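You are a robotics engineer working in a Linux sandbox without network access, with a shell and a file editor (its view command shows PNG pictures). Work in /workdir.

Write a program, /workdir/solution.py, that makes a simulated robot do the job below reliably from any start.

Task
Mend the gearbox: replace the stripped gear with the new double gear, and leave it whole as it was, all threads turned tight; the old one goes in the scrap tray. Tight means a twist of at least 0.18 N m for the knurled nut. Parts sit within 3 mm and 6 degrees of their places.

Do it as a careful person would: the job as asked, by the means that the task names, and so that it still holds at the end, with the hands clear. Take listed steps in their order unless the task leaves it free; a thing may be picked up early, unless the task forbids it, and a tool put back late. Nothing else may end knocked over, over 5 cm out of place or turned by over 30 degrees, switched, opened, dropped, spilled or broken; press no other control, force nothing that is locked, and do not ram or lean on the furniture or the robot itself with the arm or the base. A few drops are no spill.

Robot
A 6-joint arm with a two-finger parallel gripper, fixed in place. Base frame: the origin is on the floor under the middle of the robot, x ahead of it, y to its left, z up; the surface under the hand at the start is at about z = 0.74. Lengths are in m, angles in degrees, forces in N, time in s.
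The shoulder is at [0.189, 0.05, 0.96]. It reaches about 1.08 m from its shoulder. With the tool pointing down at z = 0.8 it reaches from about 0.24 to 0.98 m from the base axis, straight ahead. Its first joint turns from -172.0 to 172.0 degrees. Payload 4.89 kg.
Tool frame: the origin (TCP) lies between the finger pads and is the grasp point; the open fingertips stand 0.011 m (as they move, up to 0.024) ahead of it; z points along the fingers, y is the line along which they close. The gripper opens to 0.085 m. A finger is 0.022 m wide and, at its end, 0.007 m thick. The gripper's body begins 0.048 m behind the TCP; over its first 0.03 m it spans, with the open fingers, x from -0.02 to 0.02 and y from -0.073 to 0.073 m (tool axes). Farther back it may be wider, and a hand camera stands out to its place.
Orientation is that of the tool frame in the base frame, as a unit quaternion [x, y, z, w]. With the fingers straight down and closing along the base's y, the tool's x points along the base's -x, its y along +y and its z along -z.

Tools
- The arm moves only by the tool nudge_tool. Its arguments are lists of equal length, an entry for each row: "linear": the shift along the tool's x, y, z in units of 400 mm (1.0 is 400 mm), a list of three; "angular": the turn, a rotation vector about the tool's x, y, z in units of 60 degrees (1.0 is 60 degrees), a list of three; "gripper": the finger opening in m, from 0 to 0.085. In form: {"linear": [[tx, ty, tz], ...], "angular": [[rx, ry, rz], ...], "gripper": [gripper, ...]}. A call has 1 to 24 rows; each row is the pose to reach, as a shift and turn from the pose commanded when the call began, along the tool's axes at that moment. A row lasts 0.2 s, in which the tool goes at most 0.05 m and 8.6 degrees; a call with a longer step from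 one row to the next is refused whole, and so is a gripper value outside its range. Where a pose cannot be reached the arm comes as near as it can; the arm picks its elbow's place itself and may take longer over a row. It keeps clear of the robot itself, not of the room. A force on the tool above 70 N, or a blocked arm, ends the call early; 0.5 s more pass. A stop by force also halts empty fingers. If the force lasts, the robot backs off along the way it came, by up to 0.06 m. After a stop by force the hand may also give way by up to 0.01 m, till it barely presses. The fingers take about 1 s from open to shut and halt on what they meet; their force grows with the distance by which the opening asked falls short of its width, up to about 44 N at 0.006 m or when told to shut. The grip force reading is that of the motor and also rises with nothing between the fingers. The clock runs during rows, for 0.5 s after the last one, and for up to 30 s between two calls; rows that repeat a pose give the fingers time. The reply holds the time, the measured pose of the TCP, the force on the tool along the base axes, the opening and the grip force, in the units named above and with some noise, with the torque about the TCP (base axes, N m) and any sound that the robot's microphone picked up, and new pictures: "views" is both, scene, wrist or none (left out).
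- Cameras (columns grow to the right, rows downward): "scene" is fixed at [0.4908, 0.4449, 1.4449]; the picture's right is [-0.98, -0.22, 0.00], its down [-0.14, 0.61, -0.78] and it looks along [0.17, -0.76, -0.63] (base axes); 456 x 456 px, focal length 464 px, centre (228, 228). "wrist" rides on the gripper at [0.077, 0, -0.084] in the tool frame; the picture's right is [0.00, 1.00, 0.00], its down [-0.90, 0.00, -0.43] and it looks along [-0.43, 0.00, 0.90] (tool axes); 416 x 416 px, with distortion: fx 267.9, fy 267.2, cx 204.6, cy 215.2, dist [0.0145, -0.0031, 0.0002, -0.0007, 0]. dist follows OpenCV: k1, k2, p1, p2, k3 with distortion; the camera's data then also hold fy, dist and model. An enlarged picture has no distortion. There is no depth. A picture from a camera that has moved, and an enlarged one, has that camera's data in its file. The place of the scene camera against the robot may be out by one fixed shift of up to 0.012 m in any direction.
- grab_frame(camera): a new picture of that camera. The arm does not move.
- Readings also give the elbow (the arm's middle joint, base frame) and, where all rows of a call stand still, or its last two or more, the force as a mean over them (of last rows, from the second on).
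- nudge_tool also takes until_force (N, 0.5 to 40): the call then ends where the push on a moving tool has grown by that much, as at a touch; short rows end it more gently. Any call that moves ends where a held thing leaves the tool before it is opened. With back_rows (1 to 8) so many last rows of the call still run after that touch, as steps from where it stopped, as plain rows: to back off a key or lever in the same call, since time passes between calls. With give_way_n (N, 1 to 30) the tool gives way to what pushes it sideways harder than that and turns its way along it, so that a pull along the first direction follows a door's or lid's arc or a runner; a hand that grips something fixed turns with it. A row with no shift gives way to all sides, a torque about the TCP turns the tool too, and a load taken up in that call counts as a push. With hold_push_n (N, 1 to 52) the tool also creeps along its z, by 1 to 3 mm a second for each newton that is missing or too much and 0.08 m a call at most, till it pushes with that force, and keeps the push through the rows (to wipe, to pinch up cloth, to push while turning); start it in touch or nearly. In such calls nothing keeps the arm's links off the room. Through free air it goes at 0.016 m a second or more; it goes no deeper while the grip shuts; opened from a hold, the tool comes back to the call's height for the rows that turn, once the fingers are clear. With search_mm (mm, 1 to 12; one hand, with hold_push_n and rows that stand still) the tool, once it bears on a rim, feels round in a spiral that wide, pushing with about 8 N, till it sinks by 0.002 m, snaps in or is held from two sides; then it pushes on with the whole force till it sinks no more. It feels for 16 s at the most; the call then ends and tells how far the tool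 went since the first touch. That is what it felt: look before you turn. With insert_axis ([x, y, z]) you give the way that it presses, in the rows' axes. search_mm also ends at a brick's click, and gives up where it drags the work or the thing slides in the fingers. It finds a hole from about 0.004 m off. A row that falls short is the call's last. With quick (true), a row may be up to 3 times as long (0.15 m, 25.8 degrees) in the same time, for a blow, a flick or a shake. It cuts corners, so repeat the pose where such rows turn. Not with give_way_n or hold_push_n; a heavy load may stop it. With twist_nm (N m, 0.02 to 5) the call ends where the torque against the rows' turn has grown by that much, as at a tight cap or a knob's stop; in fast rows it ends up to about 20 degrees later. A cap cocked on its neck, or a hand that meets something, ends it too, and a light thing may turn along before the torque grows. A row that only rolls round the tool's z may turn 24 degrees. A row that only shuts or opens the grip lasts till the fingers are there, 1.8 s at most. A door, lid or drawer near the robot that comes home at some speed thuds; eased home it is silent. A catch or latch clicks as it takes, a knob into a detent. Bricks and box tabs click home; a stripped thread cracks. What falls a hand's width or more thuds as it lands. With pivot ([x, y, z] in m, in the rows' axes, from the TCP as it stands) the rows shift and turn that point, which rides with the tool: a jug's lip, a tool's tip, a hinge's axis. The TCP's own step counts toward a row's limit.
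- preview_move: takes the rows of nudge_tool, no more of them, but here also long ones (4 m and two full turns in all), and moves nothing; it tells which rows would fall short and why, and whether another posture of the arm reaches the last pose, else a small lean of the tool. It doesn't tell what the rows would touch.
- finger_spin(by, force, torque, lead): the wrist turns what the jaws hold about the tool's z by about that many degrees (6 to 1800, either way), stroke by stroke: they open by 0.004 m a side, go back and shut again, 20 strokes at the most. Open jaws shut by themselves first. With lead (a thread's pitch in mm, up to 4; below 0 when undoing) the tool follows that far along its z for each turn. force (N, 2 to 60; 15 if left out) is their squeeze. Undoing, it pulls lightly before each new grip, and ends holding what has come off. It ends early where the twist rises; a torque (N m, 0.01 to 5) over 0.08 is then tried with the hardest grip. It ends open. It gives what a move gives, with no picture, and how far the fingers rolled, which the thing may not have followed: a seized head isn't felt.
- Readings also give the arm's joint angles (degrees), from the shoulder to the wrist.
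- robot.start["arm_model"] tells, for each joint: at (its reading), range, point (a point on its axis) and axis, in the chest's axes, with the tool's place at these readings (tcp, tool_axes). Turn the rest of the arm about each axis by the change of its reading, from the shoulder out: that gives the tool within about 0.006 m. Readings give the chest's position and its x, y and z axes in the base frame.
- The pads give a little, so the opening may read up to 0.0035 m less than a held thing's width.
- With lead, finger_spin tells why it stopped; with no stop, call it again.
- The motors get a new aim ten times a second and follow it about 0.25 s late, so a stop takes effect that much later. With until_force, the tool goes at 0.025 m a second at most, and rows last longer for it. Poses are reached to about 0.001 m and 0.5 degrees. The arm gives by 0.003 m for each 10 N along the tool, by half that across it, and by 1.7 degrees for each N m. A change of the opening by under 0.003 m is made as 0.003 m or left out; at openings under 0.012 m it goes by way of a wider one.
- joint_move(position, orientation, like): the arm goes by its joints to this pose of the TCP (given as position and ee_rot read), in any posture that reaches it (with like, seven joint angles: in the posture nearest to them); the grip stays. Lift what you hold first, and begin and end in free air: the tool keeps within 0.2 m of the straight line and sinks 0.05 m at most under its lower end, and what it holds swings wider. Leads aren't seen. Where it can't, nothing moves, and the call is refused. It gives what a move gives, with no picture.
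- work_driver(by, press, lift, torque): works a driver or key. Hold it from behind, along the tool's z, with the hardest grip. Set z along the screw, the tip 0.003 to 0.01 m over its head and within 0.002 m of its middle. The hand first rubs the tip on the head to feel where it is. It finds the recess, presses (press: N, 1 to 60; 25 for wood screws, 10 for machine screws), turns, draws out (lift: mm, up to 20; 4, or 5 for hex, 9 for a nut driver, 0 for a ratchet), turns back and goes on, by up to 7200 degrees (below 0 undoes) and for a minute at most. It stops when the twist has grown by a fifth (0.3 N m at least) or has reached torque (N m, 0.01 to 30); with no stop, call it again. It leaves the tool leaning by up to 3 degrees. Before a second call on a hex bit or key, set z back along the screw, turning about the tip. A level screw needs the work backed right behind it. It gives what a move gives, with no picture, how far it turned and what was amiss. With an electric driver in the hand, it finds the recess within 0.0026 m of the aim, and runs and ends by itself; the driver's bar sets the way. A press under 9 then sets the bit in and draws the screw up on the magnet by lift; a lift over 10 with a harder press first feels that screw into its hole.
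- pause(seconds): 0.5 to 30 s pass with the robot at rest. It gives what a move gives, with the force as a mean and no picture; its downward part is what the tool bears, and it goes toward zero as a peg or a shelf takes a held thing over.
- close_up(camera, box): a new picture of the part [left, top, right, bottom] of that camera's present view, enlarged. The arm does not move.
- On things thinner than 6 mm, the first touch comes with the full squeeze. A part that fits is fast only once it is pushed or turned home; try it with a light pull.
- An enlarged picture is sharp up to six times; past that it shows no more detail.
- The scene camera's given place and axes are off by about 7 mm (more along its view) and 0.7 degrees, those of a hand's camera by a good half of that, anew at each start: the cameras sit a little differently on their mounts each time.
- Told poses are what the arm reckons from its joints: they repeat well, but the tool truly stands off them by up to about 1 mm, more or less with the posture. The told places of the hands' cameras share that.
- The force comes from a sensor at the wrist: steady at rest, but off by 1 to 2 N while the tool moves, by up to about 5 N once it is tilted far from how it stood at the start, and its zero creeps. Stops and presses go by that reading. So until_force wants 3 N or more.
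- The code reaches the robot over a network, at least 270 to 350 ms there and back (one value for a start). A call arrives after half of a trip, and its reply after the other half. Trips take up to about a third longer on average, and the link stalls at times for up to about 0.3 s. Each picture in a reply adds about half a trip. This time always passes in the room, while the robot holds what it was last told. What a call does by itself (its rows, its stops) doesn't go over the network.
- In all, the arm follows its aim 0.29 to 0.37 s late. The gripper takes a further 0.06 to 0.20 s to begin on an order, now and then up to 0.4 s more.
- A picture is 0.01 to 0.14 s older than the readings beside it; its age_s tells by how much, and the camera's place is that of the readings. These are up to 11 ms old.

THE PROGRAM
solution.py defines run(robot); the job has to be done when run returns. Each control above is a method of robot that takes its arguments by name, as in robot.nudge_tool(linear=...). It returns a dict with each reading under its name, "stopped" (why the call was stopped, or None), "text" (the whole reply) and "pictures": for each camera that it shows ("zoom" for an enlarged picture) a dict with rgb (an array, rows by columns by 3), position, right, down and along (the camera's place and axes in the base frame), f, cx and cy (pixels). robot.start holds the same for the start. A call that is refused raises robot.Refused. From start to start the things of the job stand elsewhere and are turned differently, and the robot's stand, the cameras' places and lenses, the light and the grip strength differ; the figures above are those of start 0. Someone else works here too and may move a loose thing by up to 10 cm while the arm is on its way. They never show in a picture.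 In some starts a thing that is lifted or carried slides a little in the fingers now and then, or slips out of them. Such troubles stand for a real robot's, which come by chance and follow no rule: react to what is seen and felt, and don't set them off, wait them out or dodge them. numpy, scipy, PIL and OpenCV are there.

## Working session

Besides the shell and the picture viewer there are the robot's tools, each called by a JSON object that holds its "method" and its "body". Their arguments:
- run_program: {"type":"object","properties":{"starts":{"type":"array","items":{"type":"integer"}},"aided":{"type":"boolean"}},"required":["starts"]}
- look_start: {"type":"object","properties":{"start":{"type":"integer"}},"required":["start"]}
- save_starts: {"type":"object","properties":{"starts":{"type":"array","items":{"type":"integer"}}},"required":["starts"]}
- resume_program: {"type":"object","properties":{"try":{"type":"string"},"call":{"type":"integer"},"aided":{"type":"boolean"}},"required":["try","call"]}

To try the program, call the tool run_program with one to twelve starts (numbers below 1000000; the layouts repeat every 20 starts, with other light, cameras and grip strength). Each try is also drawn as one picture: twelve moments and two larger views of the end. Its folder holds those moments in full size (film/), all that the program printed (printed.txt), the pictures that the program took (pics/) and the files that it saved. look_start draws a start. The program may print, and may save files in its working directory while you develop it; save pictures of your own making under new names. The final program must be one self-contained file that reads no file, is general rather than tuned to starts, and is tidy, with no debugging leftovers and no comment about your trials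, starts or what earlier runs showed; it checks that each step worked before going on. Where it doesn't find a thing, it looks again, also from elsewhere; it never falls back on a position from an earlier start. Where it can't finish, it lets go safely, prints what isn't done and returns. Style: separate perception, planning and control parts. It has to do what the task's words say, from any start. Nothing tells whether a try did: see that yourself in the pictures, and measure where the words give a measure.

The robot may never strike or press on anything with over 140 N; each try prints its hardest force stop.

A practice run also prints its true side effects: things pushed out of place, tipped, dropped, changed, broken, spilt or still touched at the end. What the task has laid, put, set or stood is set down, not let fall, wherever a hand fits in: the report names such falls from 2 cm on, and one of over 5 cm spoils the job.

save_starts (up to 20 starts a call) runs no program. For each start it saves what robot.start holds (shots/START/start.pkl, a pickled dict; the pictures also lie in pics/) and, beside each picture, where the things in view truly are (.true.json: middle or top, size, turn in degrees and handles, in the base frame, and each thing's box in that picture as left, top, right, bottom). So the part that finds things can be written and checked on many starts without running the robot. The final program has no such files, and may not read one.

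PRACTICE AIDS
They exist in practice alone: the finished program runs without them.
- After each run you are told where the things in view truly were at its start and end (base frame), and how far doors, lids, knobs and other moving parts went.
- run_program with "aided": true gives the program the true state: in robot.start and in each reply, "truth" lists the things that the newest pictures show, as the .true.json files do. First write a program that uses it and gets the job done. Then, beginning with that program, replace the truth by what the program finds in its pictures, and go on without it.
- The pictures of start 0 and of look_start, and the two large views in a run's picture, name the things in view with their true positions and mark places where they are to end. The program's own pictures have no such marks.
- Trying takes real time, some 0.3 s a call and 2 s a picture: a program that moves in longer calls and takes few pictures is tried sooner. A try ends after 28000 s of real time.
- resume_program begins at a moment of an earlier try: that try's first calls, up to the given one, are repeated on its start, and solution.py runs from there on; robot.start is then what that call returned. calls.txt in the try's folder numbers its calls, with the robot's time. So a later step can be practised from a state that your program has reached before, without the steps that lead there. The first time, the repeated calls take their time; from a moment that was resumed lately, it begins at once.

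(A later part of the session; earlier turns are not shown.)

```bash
        if reach.allows(tool) and reach.allows(hand_pose(spot.p + UP * 0.13, hand_yaw)):
            return spot
    raise Trouble(f"there is no free place for the {part.name}")


def meshing_phase(mate_phase, mate_teeth, direction, teeth):
    """A tooth direction for a gear that lies in `direction` from its mate, so that the two mesh."""
    ahead = (mate_phase - direction) * mate_teeth
    return direction + np.pi + (np.pi - ahead) / teeth

E
cat > src/d_control.py <<'E'

# ======================================================================================
# Control
# ======================================================================================

class Dropped(Trouble):
    """The held part has left the fingers."""


class Arm:
    """Moves the tool to poses in the base frame, keeping track of the pose last commanded."""

    def __init__(self, robot):
        self.robot = robot
        self.reach = Reach(robot.start)
        self.read(robot.start)
        self.resync()
        self.grip = min(self.opening, FULL_OPENING)
        self.held_width = None

    def read(self, reply):
        self.pose = Pose(reply["position"], Rotation.from_quat(reply["ee_rot"]))
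        self.opening = reply["opening"]
        self.force = np.array(reply.get("mean force", reply["ft_force"]))
        self.stopped = reply["stopped"]

    def resync(self):
        self.aim, self.readings = self.pose, 1

    def offset(self):
        return np.append(self.pose.p - self.aim.p, (self.pose.rot * self.aim.rot.inv()).as_rotvec())

    def send(self, poses, **options):
        """One call of rows. After a free move, the measured pose refines the commanded one."""
        steps = [self.aim.inv() * pose for pose in poses]
        self.read(self.robot.nudge_tool(
            linear=[(step.p / 0.4).tolist() for step in steps],
            angular=[(step.rot.as_rotvec() / (60 * DEG)).tolist() for step in steps],
            gripper=[float(self.grip)] * len(steps), **options))
        self.aim = poses[-1]
        offset = self.offset()
        short = np.linalg.norm(offset[:3]) > 4 * MM or np.linalg.norm(offset[3:]) > 2.5 * DEG
        if self.stopped or short or set(options) - {"until_force"}:
            self.resync()
        else:
            self.readings += 1
            self.aim = self.aim.varied(offset / min(self.readings, 5))
        if self.held_width and self.opening < self.held_width - 4.5 * MM:
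            self.held_width = None
            raise Dropped("the part has left the fingers")
        return not self.stopped and not short

    def line(self, target, step, **options):
        """Goes straight to a pose in rows of at most `step`; tells whether it got there."""
        start = self.aim
        change = np.append(target.p - start.p, (target.rot * start.rot.inv()).as_rotvec())
        count = int(np.ceil(max(np.linalg.norm(change[:3]) / step, np.linalg.norm(change[3:]) / (8 * DEG), 1)))
        poses = [start.varied(change * (row + 1) / count) for row in range(count)]
        if "until_force" not in options:
            poses.append(target)
        return all(self.send(poses[row:row + 24], **options) for row in range(0, len(poses), 24))

    def move(self, target):
        """A move through free air, turning the way that the wrist's range allows."""
        twists = self.reach.twist(self.aim), self.reach.twist(target)
        legs = [target]
        if abs(twists[1] - twists[0]) > 150 * DEG:
            half = Pose((self.aim.p + target.p) / 2, target.rot)
            legs.insert(0, half.turned(np.mean(twists) - self.reach.twist(half)))
        for leg in legs:
            step = 20 * MM if self.held_width else 40 * MM
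            if not self.line(leg, step) and not self.line(leg, step / 2):
                raise Trouble(f"the arm did not get where it was sent: {self.stopped or 'out of reach'}")

    def travel(self, target, least_z):
        """Moves to a pose, crossing the table with the TCP no lower than `least_z`."""
        if apart(self.aim.p, target.p) > 6 * MM or (target.rot * self.aim.rot.inv()).magnitude() > 10 * DEG:
            if self.aim.p[2] < least_z - 3 * MM:
                self.move(self.within_reach(self.aim.at_height(least_z)))
            if target.p[2] < least_z - 3 * MM:
                self.move(self.within_reach(target.at_height(least_z)))
        self.move(target)

    def within_reach(self, pose):
        """The pose, drawn in towards the robot as far as needed."""
        inward = heading(self.reach.inward(pose.p))
        return self.reach.first(pose.shifted(inward * d) for d in np.arange(0, 0.06, 0.005)) or pose

    def feel(self, target, step=2 * MM, force=4.0, **options):
        """Goes slowly towards a pose; tells whether it met something on the way."""
        return not self.line(target, step, until_force=force, **options)

    def search(self):
        """Presses lightly and feels round for the hole."""
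        self.send([self.aim] * 3, hold_push_n=8, search_mm=4)

    def set_fingers(self, opening):
        self.held_width = None
        if abs(opening - self.opening) > 1.5 * MM or opening != self.grip:
            self.grip = opening
            self.send([self.aim] * 3)

    def close_on(self, width):
        """Shuts the fingers; tells whether they hold something about that wide."""
        self.set_fingers(0.0)
        if -3.5 * MM < self.opening - width < 2.5 * MM:
            self.held_width = width
        return self.held_width is not None

    def spin(self, degrees, torque, width):
        """Turns a nut stroke by stroke, following its thread; gives the reason for an early end."""
        self.read(self.robot.finger_spin(by=degrees, force=30, torque=torque,
                                         lead=float(np.copysign(THREAD_PITCH_MM, degrees))))
        self.resync()
        holding = abs(self.opening - width) < 3 * MM
        self.held_width, self.grip = (width, 0.0) if holding else (None, min(self.opening, FULL_OPENING))
        return self.stopped or ""


class Eyes:
    """Takes pictures with the hand camera and the scene camera."""

    def __init__(self, robot, arm):
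        self.robot, self.arm = robot, arm
        self.lens = robot.start["pictures"]["wrist"]
        self.on_tool = arm.pose.inv() * told_camera(self.lens)
        self.mount = Pose()

    @property
    def camera(self):
        return self.on_tool * self.mount

    def scene(self):
        size = self.robot.start["pictures"]["scene"]["rgb"].shape[0]
        return Picture(self.robot.close_up(camera="scene", box=[0, 0, size, size])["pictures"]["zoom"])

    def look(self, points=None, also_hidden=()):
        """A picture from the hand camera, enlarged on the points if there are any."""
        size = self.lens["rgb"].shape[0]
        left, top, side = 0, 0, size
        if points is not None:
            local = (self.arm.pose * self.camera).inv().apply(points)
            pixels = local[:, :2] / np.maximum(local[:, 2:], 0.02) * self.lens["f"]
            pixels = np.clip(pixels + [self.lens["cx"], self.lens["cy"]], 0, size)
            side = int(np.clip(np.ptp(pixels, axis=0).max(), size / 5, size))
            corner = (pixels.min(axis=0) + pixels.max(axis=0) - side) / 2
            left, top = (int(c) for c in np.clip(corner, 0, size - side))
        shot = self.robot.close_up(camera="wrist", box=[left, top, left + side, top + side])
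        hand = [self.arm.pose.apply(solid) for solid in hand_solids(self.arm.opening)]
        return Picture(shot["pictures"]["zoom"], self.mount, hand + list(also_hidden))

E
cat > src/e_job.py <<'E'

# ======================================================================================
# The job
# ======================================================================================

TABLE_Z = 0.74
TRIES = 6
TIGHTENING_TORQUE = 0.3     # N m
GOOD_FIT = 0.55             # share of a part's outline that has to agree with its pose


def surroundings(shape, pose, margin):
    """Points that enclose a part with a margin, to enlarge a picture on."""
    length, width = np.abs(shape.footprint).max(axis=0) + margin
    outline = rectangle(2 * length, 2 * width) if shape.period == np.pi else circle(length)
    return pose.apply(stretch(outline, 0, shape.height))


class Job:
    def __init__(self, robot):
        self.arm = Arm(robot)
        self.reach = self.arm.reach
        self.eyes = Eyes(robot, self.arm)
        self.bench = Bench(TABLE_Z)
        self.part = self.held = None        # the part in the hand, and its pose in the tool frame

    def steps(self):
        bench = self.bench
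        return [
            ("find the gearbox", self.find_gearbox),
            ("measure the gearbox", self.measure),
            ("take off the first nut", lambda: self.take_out(bench.nuts[0])),
            ("take off the second nut", lambda: self.take_out(bench.nuts[1])),
            ("take off the bridge", lambda: self.take_out(bench.bridge)),
            ("take off the output gear", lambda: self.take_out(bench.output)),
            ("put the stripped gear in the scrap tray", self.scrap),
            ("fit the new gear", lambda: self.put_back(bench.new)),
            ("fit the output gear", lambda: self.put_back(bench.output)),
            ("fit the bridge", lambda: self.put_back(bench.bridge)),
            ("tighten the first nut", lambda: self.put_back(bench.nuts[1])),
            ("tighten the second nut", lambda: self.put_back(bench.nuts[0])),
        ]

    # ---- getting about

    def go(self, target):
        """Moves to a pose, over everything on the board."""
        drop = fingertip(0.0) if self.held is None else max(fingertip(0.0), self.held.p[2])
        self.arm.travel(target, self.bench.safe_z + drop)

    def look(self, points=None):
        """A picture in which the held part counts as part of the hand."""
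        held = [] if self.held is None else [
            surroundings(self.part.shape, self.arm.pose * self.held, 5 * MM)]
        return self.eyes.look(points, held)

    # ---- finding things

    def overview(self, target, yaw, height=0.45):
        pose = overview_pose(self.reach, self.eyes.camera, target, yaw, height)
        if pose is None:
            return None
        if self.held is None:
            self.arm.grip = FULL_OPENING
        self.go(pose)
        return self.look()

    def overviews(self):
        """Pictures of the board: the whole of it first, then each end from nearer by."""
        board = self.bench.board
        yaw = min((board.yaw + np.pi / 2, board.yaw - np.pi / 2),
                  key=lambda y: abs(self.reach.twist(hand_pose(board.p, y))))
        for along, turn, height in ((0, 0, 0.47), (0.18, 25, 0.36), (-0.18, -25, 0.36), (0, 30, 0.55)):
            picture = self.overview(board.apply([along, 0, 0]), yaw + turn * DEG, height)
            if picture is not None:
                yield picture

    def find_gearbox(self):
        bench = self.bench
        bench.board = find_board(self.eyes.scene(), bench.board_z)
        for azimuth in np.array([-40, -10, 20, 50, -70]) * DEG:
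            if bench.board is None:
                target = self.reach.base * [1, 1, 0] + 0.65 * heading(azimuth) + UP * bench.board_z
                picture = self.overview(target, azimuth + np.pi)
                bench.board = picture and find_board(picture, bench.board_z)
        if bench.board is None:
            raise Trouble("the project board is not to be seen")
        self.survey()

    def survey(self):
        """Finds the gearbox, the tray and the bare parts of the board anew."""
        bench = self.bench
        for picture in self.overviews():
            teal, red = TEAL.mask(picture), RED.mask(picture)
            frames = find_footprints(picture, PLATE_SHAPE, ~teal & ~red, bench.plate_z, bench.board.p, 0.3, 0.45)
            if not frames:
                continue
            if bench.frame is None:
                blue = BLUE.mask(picture)
                bench.frame = max((frames[0], frames[0].turned(np.pi)), key=lambda frame: np.sum(
                    blue & picture.draw([surroundings(OUTPUT_SHAPE, frame * Pose(OUTPUT_SEAT), 0)])))
            elif apart(frames[0].p, bench.frame.p) > 5 * MM or abs(wrap(frames[0].yaw - bench.frame.yaw, np.pi)) > 4 * DEG:
                bench.frame = level(frames[0].p, bench.frame.yaw + wrap(frames[0].yaw - bench.frame.yaw, np.pi))
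            trays = find_footprints(picture, TRAY_SHAPE, red, bench.board_z, bench.board.p, 0.4)
            bench.tray = trays[0] if trays else bench.tray
            bench.free_plan = Plan(bench.board.p, 0.35, bench.board_z, 3 * MM)
            bench.free = bench.free_plan.lay(picture, teal) > 0.8
            return picture
        raise Trouble("the gearbox is not to be seen")

    def measure(self):
        """Calibrates the hand camera on the gearbox's plate, with its height felt by a touch."""
        bench, arm = self.bench, self.arm
        for _ in range(3):
            pictures = []
            for pose in calibration_poses(bench, self.reach, self.eyes.camera):
                self.go(pose)
                pictures.append(self.look(surroundings(PLATE_SHAPE, bench.frame, 18 * MM)))
            mount, frame, agreement = calibrate(pictures, bench.frame)
            if len(pictures) >= 4 and agreement > 0.6:
                top = frame.apply([-35 * MM, 0, BRIDGE_SEAT[2] + BRIDGE_SHAPE.height])
                touch = backed_off(hand_pose(top, working_yaw(bench, self.reach)), fingertip(13 * MM))
                arm.grip = 13 * MM
                self.go(touch.raised(22 * MM))
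                met = arm.feel(touch.raised(-10 * MM), 1.5 * MM, 3.0)
                rise = arm.pose.p[2] - touch.p[2]
                arm.move(touch.raised(35 * MM))
                if met and abs(rise) < 7 * MM:
                    bench.board_z += rise
                    self.eyes.mount, bench.frame, _ = calibrate(pictures, frame.raised(rise))
                    return
            self.survey()
        raise Trouble("the gearbox could not be measured")

    def sight_gearbox(self):
        """Measures the gearbox's pose from close by, and gives the picture."""
        bench, arm = self.bench, self.arm
        for attempt in range(3):
            yaw = working_yaw(bench, self.reach)
            sides = [0.0] if self.held is None else [75 * MM, -75 * MM]
            views = [view_pose(self.eyes.camera, bench.frame.p, yaw, 0.175 + 0.03 * attempt, 0.07, side)
                     for side in sides]
            view = self.reach.first(sorted(views, key=lambda pose: apart(pose.p, arm.pose.p)))
            if view is None:
                raise Trouble("the gearbox is out of reach")
            self.go(view)
            picture = self.look(surroundings(PLATE_SHAPE, bench.frame, 12 * MM))
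            frame, agreement = fit(picture, PLATE_SHAPE, METAL, bench.frame, 0.05 * MM, 0.02 * DEG,
                                   10 * MM, gearbox_works(bench.frame))
            if agreement > 0.7:
                bench.frame = level([*frame.p[:2], bench.plate_z], frame.yaw)
                return picture
            self.survey()
        raise Trouble("the gearbox is not to be seen")

    def find(self, part):
        """Looks all over the board for a part that is not where it was."""
        bench = self.bench
        for picture in self.overviews():
            found = find_footprints(picture, part.shape, part.colour.mask(picture), bench.board_z,
                                    bench.board.p, 0.42, 0.5)
            others = [p.pose.p for p in bench.parts if p is not part and p.pose and p.shape is part.shape]
            for pose in found:
                if clearance(pose.p[None], bench.boxes()[:1]) > 0 and all(
                        apart(pose.p, p) > 15 * MM for p in others):
                    part.pose = pose
                    return
        raise Trouble(f"the {part.name} is not to be seen")

    def sight(self, part):
        """Measures a resting part from where the hand is; gives a hand yaw that suits it, or None."""
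        shape, bench = part.shape, self.bench
        picture = self.look(surroundings(shape, part.pose, 20 * MM))
        for guess in find_footprints(picture, shape, part.colour.mask(picture), part.pose.p[2], part.pose.p, 25 * MM):
            guesses = [guess, guess.turned(np.pi)] if shape is BRIDGE_SHAPE else [guess]
            if shape is BRIDGE_SHAPE:
                bright = METAL.mask(picture)
                guesses = [min(guesses, key=lambda g: np.sum(bright & picture.draw(
                    [g.apply(stretch(circle(5 * MM, OUTPUT_SEAT[0]), shape.height, shape.height))])))]
            pose, agreement = fit(picture, shape, part.colour, guesses[0], 0.2 * MM, 0.1 * DEG)
            if agreement > GOOD_FIT:
                part.pose = level([*pose.p[:2], bench.board_z], pose.yaw)
                if shape is DOUBLE_SHAPE:
                    return tooth_phase(picture, BRIGHT, part.pose.apply([0, 0, shape.height]))
                return part.pose.yaw if shape is BRIDGE_SHAPE else self.arm.aim.yaw
        return None

    def check_grip(self):
        """Measures how the part sits in the fingers; tells whether the picture showed that well."""
        part, tool = self.part, self.arm.pose
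        picture = self.eyes.look(surroundings(part.shape, tool * self.held, 8 * MM))
        pose, agreement = fit(picture, part.shape, part.colour, tool * self.held, 1.5 * MM, 3 * DEG, 5 * MM)
        if agreement > GOOD_FIT:
            self.held = tool.inv() * pose
        return agreement > GOOD_FIT

    # ---- taking hold and letting go

    def reach_for(self, part, grasp):
        """Brings the open fingers round a part; tells whether nothing was in the way."""
        self.arm.grip = part.width + JAW_ROOM
        self.go(backed_off(grasp, 30 * MM))
        if self.arm.feel(grasp, 3 * MM, 5.0):
            self.arm.move(backed_off(grasp, HOVER))
            return False
        return True

    def grip(self, part, pose):
        if not self.arm.close_on(part.width):
            self.let_go(part)
            return False
        self.part, self.held = part, self.arm.pose.inv() * pose
        self.held.p[1] = 0.0
        return True

    def let_go(self, part):
        self.arm.set_fingers(part.width + JAW_ROOM)
        self.part = self.held = None
        self.arm.move(backed_off(self.arm.aim, HOVER))

    def pick_from_board(self, part):
        """Picks up a loose part, looking at it last from just above."""
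        bench, arm, shunned = self.bench, self.arm, []
        flat_yaw = working_yaw(bench, self.reach) if part.pose is None or part.shape is not BRIDGE_SHAPE else part.pose.yaw
        for _ in range(2 * TRIES):
            if part.pose is None:
                self.find(part)
                flat_yaw = part.pose.yaw
            grasp = plan_grasp(bench, self.reach, self.eyes.camera, part, flat_yaw, arm.aim, shunned)
            arm.grip = part.width + JAW_ROOM
            self.go(backed_off(grasp, HOVER))
            flat_yaw = self.sight(part)
            if flat_yaw is None:
                part.pose = None
                continue
            grasp = plan_grasp(bench, self.reach, self.eyes.camera, part, flat_yaw, arm.aim, shunned)
            if apart(backed_off(grasp, HOVER).p, arm.aim.p) > 15 * MM:
                continue
            arm.move(backed_off(grasp, HOVER - 15 * MM))
            if arm.feel(grasp, 3 * MM, 5.0):
                shunned.append(grasp.yaw)
                arm.move(backed_off(grasp, HOVER))
            elif self.grip(part, part.pose):
                part.pose = None
                arm.line(arm.aim.raised(25 * MM), 6 * MM)
                return
        raise Trouble(f"the {part.name} could not be picked up")

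    def pick_from_gearbox(self, part):
        """Takes a part off its pin; a nut is unscrewed for that."""
        bench, arm = self.bench, self.arm
        for _ in range(TRIES):
            arm.grip = FULL_OPENING
            picture = self.sight_gearbox()
            seat, yaw = bench.seat(part), working_yaw(bench, self.reach)
            if part.shape is DOUBLE_SHAPE:
                yaw += wrap(tooth_phase(picture, BRIGHT, seat.apply([0, 0, part.shape.height])) - yaw, SMALL_PITCH)
            if not self.reach_for(part, grasp_pose(part, seat, yaw)):
                continue
            if part.shape is NUT_SHAPE:
                self.unscrew(part, yaw)
            elif not self.grip(part, seat):
                continue
            part.seated = False
            self.draw_off(part)
            return
        raise Trouble(f"the {part.name} could not be gripped")

    def unscrew(self, nut, yaw):
        arm = self.arm
        for _ in range(8):
            if "come off" in arm.spin(-720, 1.0, nut.width) and arm.held_width:
                self.part = nut
                self.held = arm.pose.inv() * level(arm.pose.apply([0, 0, fingertip(nut.width) + 4 * MM]))
                return
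        raise Trouble("the nut does not come off")

    def draw_off(self, part):
        """Lifts the held part clear of its pin, without lifting the gearbox with it."""
        arm = self.arm
        clear = (self.bench.seat(part).raised(part.entry + 6 * MM) * self.held.inv()).p[2]
        for _ in range(4):
            if arm.aim.p[2] > clear - 1 * MM or not arm.feel(arm.aim.at_height(clear), 2.5 * MM, 7.0, give_way_n=3):
                return
        raise Trouble(f"the {part.name} sticks")

    def set_down(self, spot):
        """Sets the held part down at a level pose; tells whether it came to rest at that height."""
        arm, part = self.arm, self.part
        tool = spot * self.held.inv()
        self.go(tool.raised(35 * MM))
        met = arm.feel(tool.raised(12 * MM), 4 * MM, 4.0) or arm.feel(tool.raised(-8 * MM), 1.5 * MM, 4.0)
        if not met or arm.pose.p[2] - tool.p[2] > 6 * MM:
            arm.move(tool.raised(35 * MM))
            return False
        part.pose = level([*(arm.pose * self.held).p[:2], spot.p[2]], spot.yaw)
        self.let_go(part)
        return True

    def park(self):
        """Sets the held part down on a bare place of the board."""
        bench, part = self.bench, self.part
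        for _ in range(3):
            reserved = []
            for other in (bench.bridge, bench.output):
                if other.seated and other is not part:
                    held = grasp_pose(other, Pose(), 0).inv()
                    spot = plan_parking(bench, self.reach, self.eyes.camera, other, held, reserved)
                    reserved.append((spot, *np.abs(other.shape.footprint).max(axis=0) + 15 * MM, spot.p[2] + 10 * MM))
            if self.set_down(plan_parking(bench, self.reach, self.eyes.camera, part, self.held, reserved)):
                return
            self.survey()
        raise Trouble(f"the {part.name} could not be set down")

    # ---- taking apart

    def take_out(self, part):
        self.survey()
        self.pick_from_gearbox(part)
        self.park()

    def scrap(self):
        bench, old = self.bench, self.bench.old
        self.survey()
        self.pick_from_gearbox(old)
        for _ in range(TRIES):
            if not self.sight_tray():
                self.survey()
                continue
            points, boxes = hand_points(old.width + JAW_ROOM, self.eyes.camera), bench.boxes()[:2]
            spots = [level(bench.tray.p + UP * TRAY_FLOOR, (self.arm.pose * self.held).yaw + turn * DEG)
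                     for turn in (0, 45, -45, 90, -90)]
            spots = [s for s in spots if self.reach.allows(s * self.held.inv())]
            spot = max(spots, key=lambda s: min(clearance((s * self.held.inv()).apply(points), boxes), 10 * MM))
            if self.set_down(spot):
                return
        raise Trouble("the stripped gear could not be set in the tray")

    def sight_tray(self):
        bench = self.bench
        yaw = working_yaw(bench, self.reach)
        view = bench.tray and self.reach.first(
            view_pose(self.eyes.camera, bench.tray.p, yaw + turn * DEG, 0.23, 0.015) for turn in (0, 60, -60, 120))
        if view is None:
            return False
        self.go(view)
        picture = self.look()
        found = find_footprints(picture, TRAY_SHAPE, RED.mask(picture), bench.board_z, bench.tray.p, 0.05)
        bench.tray = found[0] if found else bench.tray
        return bool(found)

    # ---- putting together

    def put_back(self, part):
        for _ in range(TRIES):
            if self.held is None:
                self.pick_from_board(part)
            if (hand_pose([0, 0, 0], 0) * self.held).tilt > 2.5 * DEG:
                self.survey()
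                self.park()
                continue
            picture = self.sight_gearbox()
            if not self.check_grip() or (hand_pose([0, 0, 0], 0) * self.held).tilt > 2.5 * DEG:
                self.park()
                continue
            tool = self.seating_pose(part, picture)
            if self.screw_on(part, tool) if part.shape is NUT_SHAPE else self.slide_on(part, tool):
                part.seated = True
                return
        raise Trouble(f"the {part.name} does not go on")

    def seating_pose(self, part, picture):
        """The upright tool pose at which the held part is on its seat, a gear in mesh with its mate."""
        bench = self.bench
        yaw = working_yaw(bench, self.reach)
        now = (hand_pose([0, 0, 0], yaw) * self.held).yaw
        if part is bench.bridge:
            yaw += wrap(bench.frame.yaw - now)
        elif part is bench.new:
            mate = tooth_phase(picture, BRASS, bench.frame.apply(PINION_TOP))
            yaw += wrap(meshing_phase(mate, SMALL_TEETH, bench.frame.yaw, BIG_TEETH) - now, BIG_PITCH)
        elif part is bench.output:
            mate = bench.small_phase
            yaw += wrap(meshing_phase(mate, SMALL_TEETH, bench.frame.yaw, BIG_TEETH) - now, BIG_PITCH)
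        return hand_pose(bench.seat(part).p, yaw) * Pose(-self.held.p)

    def slide_on(self, part, tool):
        """Lowers the held part over its pin and onto its seat; tells whether it got there."""
        arm = self.arm
        self.go(tool.raised(part.entry + 8 * MM))
        gap = np.inf
        for attempt in range(8):
            met = arm.feel(arm.aim.at_height(tool.p[2] - 4 * MM), 1.5 * MM, 7.0, give_way_n=2)
            gap, before = arm.pose.p[2] - tool.p[2], gap
            if not met or gap > part.entry + 3 * MM:
                break
            if gap < 2.5 * MM:
                if before - gap > 0.7 * MM and attempt < 7:
                    continue
                if part is self.bench.new:
                    self.bench.small_phase = arm.pose.yaw
                self.let_go(part)
                return True
            if before - gap > 1 * MM:
                continue
            if gap > part.entry - 3 * MM or part.shape is BRIDGE_SHAPE:
                arm.search()
            else:
                arm.move(arm.aim.raised(2.5 * MM))
                pin = Pose(self.bench.seat(part).p)
                arm.move(pin * level([0, 0, 0], BIG_PITCH * 0.35) * pin.inv() * arm.aim)
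        self.draw_off(part)
        return False

    def screw_on(self, nut, tool):
        arm = self.arm
        self.go(tool.raised(nut.entry + 8 * MM))
        met = arm.feel(tool.raised(nut.entry - 6 * MM), 1 * MM, 4.0, give_way_n=2)
        for _ in range(6):
            why = arm.spin(720, TIGHTENING_TORQUE, nut.width)
            if why:
                break
        self.let_go(nut)
        return True


def run(robot):
    job = Job(robot)
    steps = job.steps()
    for number, (name, step) in enumerate(steps):
        try:
            step()
        except (Trouble, robot.Refused) as trouble:
            print(f"Stopped: {trouble}. Not done: " + "; ".join(name for name, _ in steps[number:]) + ".")
            return
        print(f"Done: {name}.")
E
cat > dev/tail.py <<'E'


# ---------------- dev logging (not part of the final program)
import pickle, time as _time, os
np.set_printoptions(precision=2, suppress=True, linewidth=200)
_S = {'n': 0, 'job': None, 'fits': 0, 'T0': _time.time()}
def _show(pose, ref=Pose()):
    q = ref.inv() * pose; z = q.rot.apply(UP); return '%s yaw %.2f tilt %s' % (q.p * 1e3, q.yaw / DEG, z[:2] / DEG)
class _Spy:
    def __init__(s, r): s.r = r; s.start = r.start; s.Refused = r.Refused; s.last = r.start; s.seen = {}
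    def __getattr__(s, name):
        def call(**k):
            _S['n'] += 1
            r = getattr(s.r, name)(**k)
            if 'position' in r:
                s.last = r
                o = {a: b for a, b in k.items() if a not in ('linear', 'angular', 'gripper')}
                extra = [l for l in r['text'].split('\n') if not l.startswith(('t:', 'position', 'ee_rot', 'ft_force', 'mean force', 'torque', 'opening', 'grasp_force', 'joint', 'elbow', 'chest'))]
                ex = ' | '.join(extra).replace("the force on the tool changed by as much as was asked; the commanded pose now lies on the row's line, as far along as the tool got", 'FORCE')
                print('   #%d t%.0f %s %s -> %s yaw%.1f F%s Tz%.2f o%.1f %s' % (_S['n'], r['t'], name[:5], o or '', np.array(r['position']) * 1e3, Pose(r['position'], Rotation.from_quat(r['ee_rot'])).yaw / DEG, np.array(r.get('mean force', r['ft_force'])), r['torque'][2], r['opening'] * 1e3, ex))
            for i, t in enumerate(r.get('truth', []) if name == 'close_up' else []):
                if any(w in t['name'] for w in ('gear', 'nut', 'bridge', 'tray')) and 'centre' in t and 'board' not in t['name'] and 'leaf' not in t['name']:
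                    key = (t['name'], tuple(t['centre']), t.get('yaw'), t.get('tilt'))
                    if key not in s.seen: s.seen[key] = 1; print('      TRUE', *key)
            return r
        return call
_fit = fit
def fit(picture, shape, colour, guess, height_play, tilt_play, *a, **k):
    pose, q = _fit(picture, shape, colour, guess, height_play, tilt_play, *a, **k)
    nm = [n for n, v in globals().items() if v is shape][0]; cn = [n for n, v in globals().items() if v is colour][0]
    _S['fits'] += 1; j = _S['job']
    print('    fit%d #%d %s q%.2f %s | d %s' % (_S['fits'], _S['n'], nm, q, _show(pose), (pose.p - guess.p) * 1e3))
    pickle.dump(dict(rgb=picture.rgb.astype(np.uint8), clear=picture.clear, f=picture.focal, c=picture.centre, told=(picture.told.p, picture.told.rot), cam=(picture.camera.p, picture.camera.rot), shape=nm, colour=cn, guess=(guess.p, guess.rot), pose=(pose.p, pose.rot), q=q, plays=(height_play, tilt_play), tool=(j.arm.pose.p, j.arm.pose.rot), opening=j.arm.opening, board_z=j.bench.board_z, n=_S['n']), open('fit%03d.pkl' % _S['fits'], 'wb'))
    return pose, q
_cal = calibrate
def calibrate(pictures, frame):
    m, f, q = _cal(pictures, frame); print('    calib', len(pictures), m.p * 1e3, m.rot.as_rotvec() / DEG, _show(f), 'q%.2f' % q); return m, f, q
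def _trace(name):
    f = getattr(Job, name)
    def g(self, *a, **k):
        print('  >', name, *[getattr(x, 'name', '') for x in a]); r = f(self, *a, **k)
        if name == 'check_grip': print('    held', r, _show(hand_pose([0, 0, 0], 0) * self.held))
        return r
    setattr(Job, name, g)
for _n in [n for n in vars(Job) if callable(getattr(Job, n)) and n not in ('__init__', 'steps', 'go', 'look', 'overview', 'overviews', 'grip', 'let_go', 'reach_for', 'seating_pose') and not n.startswith('_')]: _trace(_n)
def _pk(p): return None if p is None else (p.p.tolist(), p.rot.as_quat().tolist())
def _up(p): return None if p is None else Pose(p[0], Rotation.from_quat(p[1]))
_steps = Job.steps
RESUME = None
def steps(self):
    _S['job'] = self; out = []; b = self.bench
    if RESUME:
        st = RESUME; b.board_z = st['z']; b.board, b.frame, b.tray, self.eyes.mount, self.eyes.on_tool = map(_up, st['poses']); b.small_phase = st['ph']
        for p, (s, q) in zip(b.parts, st['parts']): p.seated = s; p.pose = _up(q)
        _S['n'] = st['n']; self.survey()
    for i, (name, f) in enumerate(_steps(self)):
        if RESUME and i < RESUME['i']: continue
        def g(i=i, f=f, name=name):
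            st = dict(i=i, n=_S['n'], z=float(b.board_z), ph=float(getattr(b, 'small_phase', 0) or 0), poses=[_pk(p) for p in (b.board, b.frame, b.tray, self.eyes.mount, self.eyes.on_tool)], parts=[(p.seated, _pk(p.pose)) for p in b.parts])
            open('state%02d.txt' % i, 'w').write(repr(st)); print('== step', i, name, 'after call', _S['n'], 'real %.0f' % (_time.time() - _S['T0'])); f()
        out.append((name, g))
    return out[:STOP - (RESUME['i'] if RESUME else 0)]
Job.steps = steps
STOP = 99
START0 = None
_run = run
def run(robot):
    spy = _Spy(robot)
    if START0:
        spy.start = dict(robot.start); spy.start['arm_model'] = START0['arm_model']; spy.start['chest position'] = START0['chest position']; spy.start['chest axes'] = START0['chest axes']
        lens = dict(START0['lens'], rgb=np.zeros((416, 416, 3), np.uint8)); spy.start['pictures'] = {'wrist': lens, 'scene': {'rgb': np.zeros((456, 456, 3), np.uint8)}}
    _run(spy)
E
cat > dev/build.py <<'E'
"""build.py [dev] [stop=N] [resume=runs/xxx:step] [extra=file]"""
import sys,pickle,re
s=''.join(open(f'/workdir/src/{n}.py').read() for n in('a_model','b_see','c_plan','d_control','e_job'))
a=dict(x.split('=') if '=' in x else (x,1) for x in sys.argv[1:])
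if 'dev' in a:
    s+=open('/workdir/dev/tail.py').read()
    if 'stop' in a: s+=f"\nSTOP={a['stop']}\n"
    if 'resume' in a:
        run,i=a['resume'].split(':'); st=open(f'/workdir/{run}/state{int(i):02d}.txt').read()
        d=pickle.load(open('/workdir/shots/%d/start.pkl'%(int(re.search(r'start(\d+)',run).group(1))%20),'rb'))
        lens={k:(v.tolist() if hasattr(v,'tolist') else v) for k,v in d['pictures']['wrist'].items() if k!='rgb'}
        s+=f"\nRESUME={st}\nSTART0={dict(arm_model=d['arm_model'],lens=lens,**{k:d[k] for k in('chest position','chest axes')})!r}\n"
        print('resume at call',eval(st)['n'])
    if 'extra' in a: s+=open(a['extra']).read()
open('/workdir/solution.py','w').write(s)
E
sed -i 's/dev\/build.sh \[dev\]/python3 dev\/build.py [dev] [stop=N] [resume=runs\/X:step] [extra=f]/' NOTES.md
sed -i "s/circle(12.8 \* MM, corners=64), 0, 14/circle(12.65 * MM, corners=64), 0.8 * MM, 14/" src/a_model.py
python3 dev/build.py dev stop=2; cat > dev/t2.py <<'E'
import pickle,time,sys; sys.path.insert(0,'.')
from solution import *
for s in range(20):
    d=pickle.load(open(f'shots/{s}/start.pkl','rb')); t=time.time()
    b=find_board(Picture(d['pictures']['scene']),.75); r=Reach(d)
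    ok=[r.allows(hand_pose([.06+R*.7071,-R*.7071,.78],np.pi*.75)) for R in (.5,.9,.91,.92,.93)]
    print(s,b.p,'%.1f'%(b.yaw/DEG),ok,[r.allows(hand_pose([.6,-.5,.85],y*DEG)) for y in(0,-30,-60,-90,90,180)],'%.2f'%(time.time()-t))
E
python3 dev/t2.py
```

```text
0 [ 0.6  -0.35  0.75] 90.7 [True, True, True, False, False] [True, True, False, True, True, True] 0.10
1 [ 0.45 -0.56  0.75] 90.0 [True, True, True, False, False] [True, True, False, True, True, True] 0.07
2 [ 0.65 -0.49  0.75] 90.0 [True, True, True, False, False] [True, True, False, True, True, True] 0.06
3 [ 0.63 -0.4   0.75] 90.0 [True, True, True, False, False] [True, True, False, True, True, True] 0.07
4 [ 0.64 -0.41  0.75] 90.0 [True, True, True, False, False] [True, True, False, True, True, True] 0.06
5 [ 0.54 -0.55  0.75] 89.3 [True, True, True, False, False] [True, True, False, True, True, True] 0.06
6 [ 0.65 -0.56  0.75] 90.0 [True, True, True, False, False] [True, True, False, True, True, True] 0.06
7 [ 0.46 -0.48  0.75] 90.0 [True, True, True, False, False] [True, True, False, True, True, True] 0.07
8 [ 0.65 -0.55  0.75] 89.2 [True, True, True, False, False] [True, True, False, True, True, True] 0.06
9 [ 0.45 -0.52  0.75] 90.0 [True, True, True, False, False] [True, True, False, True, True, True] 0.08
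10 [ 0.52 -0.35  0.75] 90.0 [True, True, True, False, False] [True, True, False, True, True, True] 0.06
11 [ 0.61 -0.49  0.75] 90.0 [True, True, True, False, False] [True, True, False, True, True, True] 0.07
12 [ 0.64 -0.37  0.75] 90.7 [True, True, True, False, False] [True, True, False, True, True, True] 0.06
13 [ 0.64 -0.45  0.75] 90.0 [True, True, True, False, False] [True, True, False, True, True, True] 0.06
14 [ 0.55 -0.34  0.75] 90.0 [True, True, True, False, False] [True, True, False, True, True, True] 0.06
15 [ 0.6  -0.38  0.75] 90.0 [True, True, True, False, False] [True, True, False, True, True, True] 0.06
16 [ 0.61 -0.44  0.75] 90.0 [True, True, True, False, False] [True, True, False, True, True, True] 0.06
17 [ 0.49 -0.41  0.75] 90.0 [True, True, True, False, False] [True, True, False, True, True, True] 0.06
18 [ 0.49 -0.4   0.75] 90.0 [True, True, True, False, False] [True, True, False, True, True, True] 0.06
19 [ 0.47 -0.53  0.75] 90.0 [True, True, True, False, False] [True, True, False, True, True, True] 0.06
```

```bash
cd /workdir && wc -l src/* dev/*.py && cat src/a_model.py
```

```text
  207 src/a_model.py
  295 src/b_see.py
  232 src/c_plan.py
  151 src/d_control.py
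  436 src/e_job.py
   27 dev/base.py
   15 dev/build.py
   33 dev/cal.py
   12 dev/col.py
   13 dev/geo.py
   11 dev/k.py
   19 dev/lib.py
   10 dev/mont.py
   15 dev/ov.py
   20 dev/t1.py
    7 dev/t2.py
   72 dev/tail.py
   34 dev/vis.py
 1609 total
"""Mend the gearbox: take it apart, swap the stripped gear for the new one, put it together again.

The file has five parts: geometry and part models, perception, planning, control, and the job.
Lengths are in metres and angles in radians, unless a name or a unit says otherwise.
"""
import itertools

import cv2
import numpy as np
from scipy.ndimage import map_coordinates
from scipy.optimize import least_squares
from scipy.spatial.transform import Rotation

MM = 1e-3
DEG = np.pi / 180
UP = np.array([0.0, 0.0, 1.0])


class Trouble(Exception):
    """A step cannot be finished; the message says why."""


# ======================================================================================
# Geometry and part models
# ======================================================================================

class Pose:
    """A rigid transform."""

    def __init__(self, p=(0.0, 0.0, 0.0), rot=None):
        self.p = np.array(p, float)
        self.rot = Rotation.identity() if rot is None else rot

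    def __mul__(self, other):
        return Pose(self.apply(other.p), self.rot * other.rot)

    def inv(self):
        return Pose(-self.rot.inv().apply(self.p), self.rot.inv())

    def apply(self, points):
        return np.asarray(points, float) @ self.rot.as_matrix().T + self.p

    def shifted(self, shift):
        return Pose(self.p + shift, self.rot)

    def raised(self, height):
        return self.shifted(UP * height)

    def at_height(self, z):
        return self.raised(z - self.p[2])

    def varied(self, change):
        """Shifted by change[:3] and turned about its own origin by change[3:6], in outer axes."""
        return Pose(self.p + change[:3], Rotation.from_rotvec(change[3:6]) * self.rot)

    def turned(self, angle):
        return self.varied([0, 0, 0, 0, 0, angle])

    @property
    def yaw(self):
        x = self.rot.apply([1, 0, 0])
        return np.arctan2(x[1], x[0])

    @property
    def tilt(self):
        return np.arccos(np.clip(self.rot.apply(UP)[2], -1, 1))


def level(p, yaw=0.0):
    return Pose(p, Rotation.from_euler("z", yaw))


def wrap(angle, period=2 * np.pi):
    return (angle + period / 2) % period - period / 2


def heading(angle):
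    return np.array([np.cos(angle), np.sin(angle), 0.0])


def apart(a, b):
    """Horizontal distance between two points."""
    return float(np.hypot(a[0] - b[0], a[1] - b[1]))


def circle(radius, x=0.0, corners=32):
    angle = np.arange(corners) * 2 * np.pi / corners
    return np.column_stack([x + radius * np.cos(angle), radius * np.sin(angle)])


def rectangle(length, width, corner=0.0):
    outline = []
    for quarter, (sx, sy) in enumerate([(1, 1), (-1, 1), (-1, -1), (1, -1)]):
        for angle in (quarter + np.linspace(0, 1, 4 if corner else 1)) * np.pi / 2:
            outline.append([sx * (length / 2 - corner) + corner * np.cos(angle),
                            sy * (width / 2 - corner) + corner * np.sin(angle)])
    return np.array(outline)


def toothed_wheel(teeth, bottom, top):
    """The prisms of a spur gear of module 2 mm, with one tooth along x."""
    pitch = teeth * MM
    tooth = pitch * np.array([1, 0]) + MM * np.array(
        [[-2.7, -1.25], [0, -1.1], [1.9, -0.35], [1.9, 0.35], [0, 1.1], [-2.7, 1.25]])
    prisms = [(circle(pitch - 2.5 * MM, corners=2 * teeth), bottom, top)]
    for angle in np.arange(teeth) * 2 * np.pi / teeth:
        c, s = np.cos(angle), np.sin(angle)
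        prisms.append((tooth @ [[c, s], [-s, c]], bottom + 0.5 * MM, top - 0.7 * MM))
    return prisms


def stretch(outline, bottom, top):
    """The corners of an upright prism."""
    return np.vstack([np.column_stack([outline, np.full(len(outline), z)]) for z in (bottom, top)])


def edge_points(outline, z, spacing):
    """Points along a counter-clockwise outline at height z, with the outward normal at each."""
    rows = []
    for a, b in zip(outline, np.roll(outline, -1, axis=0)):
        length = np.linalg.norm(b - a)
        count = max(1, round(length / spacing))
        for share in (np.arange(count) + 0.5) / count:
            rows.append([*(a + share * (b - a)), z, (b - a)[1] / length, (a - b)[0] / length, 0.0])
    return np.array(rows)


class Shape:
    """A part as convex upright prisms, origin in the middle of its underside, holes in its top."""

    def __init__(self, prisms, footprint, period, spacing, holes=()):
        self.solids = [stretch(*prism) for prism in prisms]
        self.footprint = footprint
        self.radius = np.linalg.norm(footprint, axis=1).max()
        self.height = max(top for _, _, top in prisms)
        self.outline_height = (prisms[0][1] + prisms[0][2]) / 2
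        self.period = period        # turn after which the outline repeats; 0 for a round one
        self.edges = np.vstack([edge_points(outline, z, spacing)
                                for outline, bottom, top in prisms for z in {bottom, top}])
        self.rims = np.vstack([edge_points(hole[::-1], self.height, spacing) for hole in holes]
                              or [np.zeros((0, 6))])


BIG_TEETH, SMALL_TEETH = 26, 10
BIG_PITCH, SMALL_PITCH = 2 * np.pi / BIG_TEETH, 2 * np.pi / SMALL_TEETH
BORE = circle(3.25 * MM)

# Places in the gearbox: origin in the middle of the top of its plate, x towards the output gear.
PLATE_ABOVE_BOARD = 35 * MM
STUD_X = 73 * MM
STUD_TOP = 41 * MM
AXLE_TOP = 31.5 * MM
PINION_TOP = np.array([-40.0, 0, 12]) * MM
DOUBLE_SEAT = np.array([-3.7, 0, 3]) * MM
OUTPUT_SEAT = np.array([32.6, 0, 13]) * MM
BRIDGE_SEAT = np.array([0.0, 0, 25]) * MM
NUT_SEATS = [np.array([side * STUD_X, 0, 33 * MM]) for side in (1, -1)]
GEARBOX_TOP = 47 * MM
THREAD_PITCH_MM = 1.0

PLATE_SHAPE = Shape([(rectangle(170 * MM, 74 * MM), -0.5 * MM, -0.5 * MM)],
                    rectangle(170 * MM, 74 * MM), np.pi, 3 * MM)
DOUBLE_SHAPE = Shape(toothed_wheel(BIG_TEETH, 0, 8 * MM) + [(circle(7.5 * MM), 8 * MM, 20 * MM)],
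                     circle(26 * MM), BIG_PITCH, 1.2 * MM, [BORE])
OUTPUT_SHAPE = Shape(toothed_wheel(BIG_TEETH, 0, 8 * MM) + [(circle(7 * MM), 8 * MM, 26 * MM)],
                     circle(26 * MM), BIG_PITCH, 1.2 * MM, [BORE])
NUT_SHAPE = Shape([(circle(12.65 * MM, corners=64), 0.8 * MM, 14 * MM)], circle(13 * MM), 0, 1.2 * MM, [BORE])
BRIDGE_SHAPE = Shape([(rectangle(168 * MM, 28 * MM, 5 * MM), 0, 8 * MM)], rectangle(168 * MM, 28 * MM),
                     np.pi, 1.5 * MM,
                     [circle(7.3 * MM, OUTPUT_SEAT[0]), circle(3.25 * MM, DOUBLE_SEAT[0], 16),
                      circle(3.5 * MM, STUD_X, 16), circle(3.5 * MM, -STUD_X, 16)])
TRAY_SHAPE = Shape([(rectangle(114 * MM, 94 * MM, 8 * MM), 0, 26 * MM)], rectangle(114 * MM, 94 * MM),
                   np.pi, 3 * MM)
TRAY_FLOOR = 4 * MM

# What may stand above the plate and hide its edges.
GEARBOX_WORKS = [stretch(rectangle(174 * MM, 30 * MM), 0, GEARBOX_TOP),
                 stretch(circle(29 * MM, DOUBLE_SEAT[0]), 0, 12 * MM),
                 stretch(circle(29 * MM, OUTPUT_SEAT[0]), 12 * MM, 22 * MM)]

# The hand, in the tool frame.
TOOL_DOWN = Rotation.from_euler("x", np.pi)     # fingers down, camera on the side of +x
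FULL_OPENING = 85 * MM


def fingertip(opening):
    """How far the fingertips stand ahead of the TCP."""
    return np.interp(opening, np.array([0, 14, 26, 40, 56, 70, 85]) * MM,
                     np.array([23.6, 24.0, 23.5, 22.3, 19.5, 15.8, 10.6]) * MM)


def hand_solids(opening):
    """Convex point sets that cover the fingers, their links and the gripper's body."""
    tip, half = fingertip(opening), opening / 2

    def slab(width, inner, outer, z):
        return [[x, y, z] for x in (-width, width) for y in (inner, outer)]

    finger = np.array(slab(11.5 * MM, half - 0.3 * MM, half + 8.5 * MM, tip + 0.5 * MM)
                      + slab(11.5 * MM, half - 0.3 * MM, half + 15 * MM, tip - 12 * MM)
                      + slab(13 * MM, half - 0.3 * MM, half + 18 * MM, tip - 40 * MM))
    link = np.array(slab(19 * MM, half, half + 20 * MM, tip - 33 * MM)
                    + slab(20 * MM, half + 20 * MM, half + 40 * MM, tip - 50 * MM)
                    + slab(20 * MM, 8 * MM, 75 * MM, -70 * MM))
    body = np.array(slab(21 * MM, -40 * MM, 40 * MM, -47 * MM) + slab(38 * MM, -45 * MM, 45 * MM, -75 * MM))
    return [finger, link, finger * [1, -1, 1], link * [1, -1, 1], body]
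```

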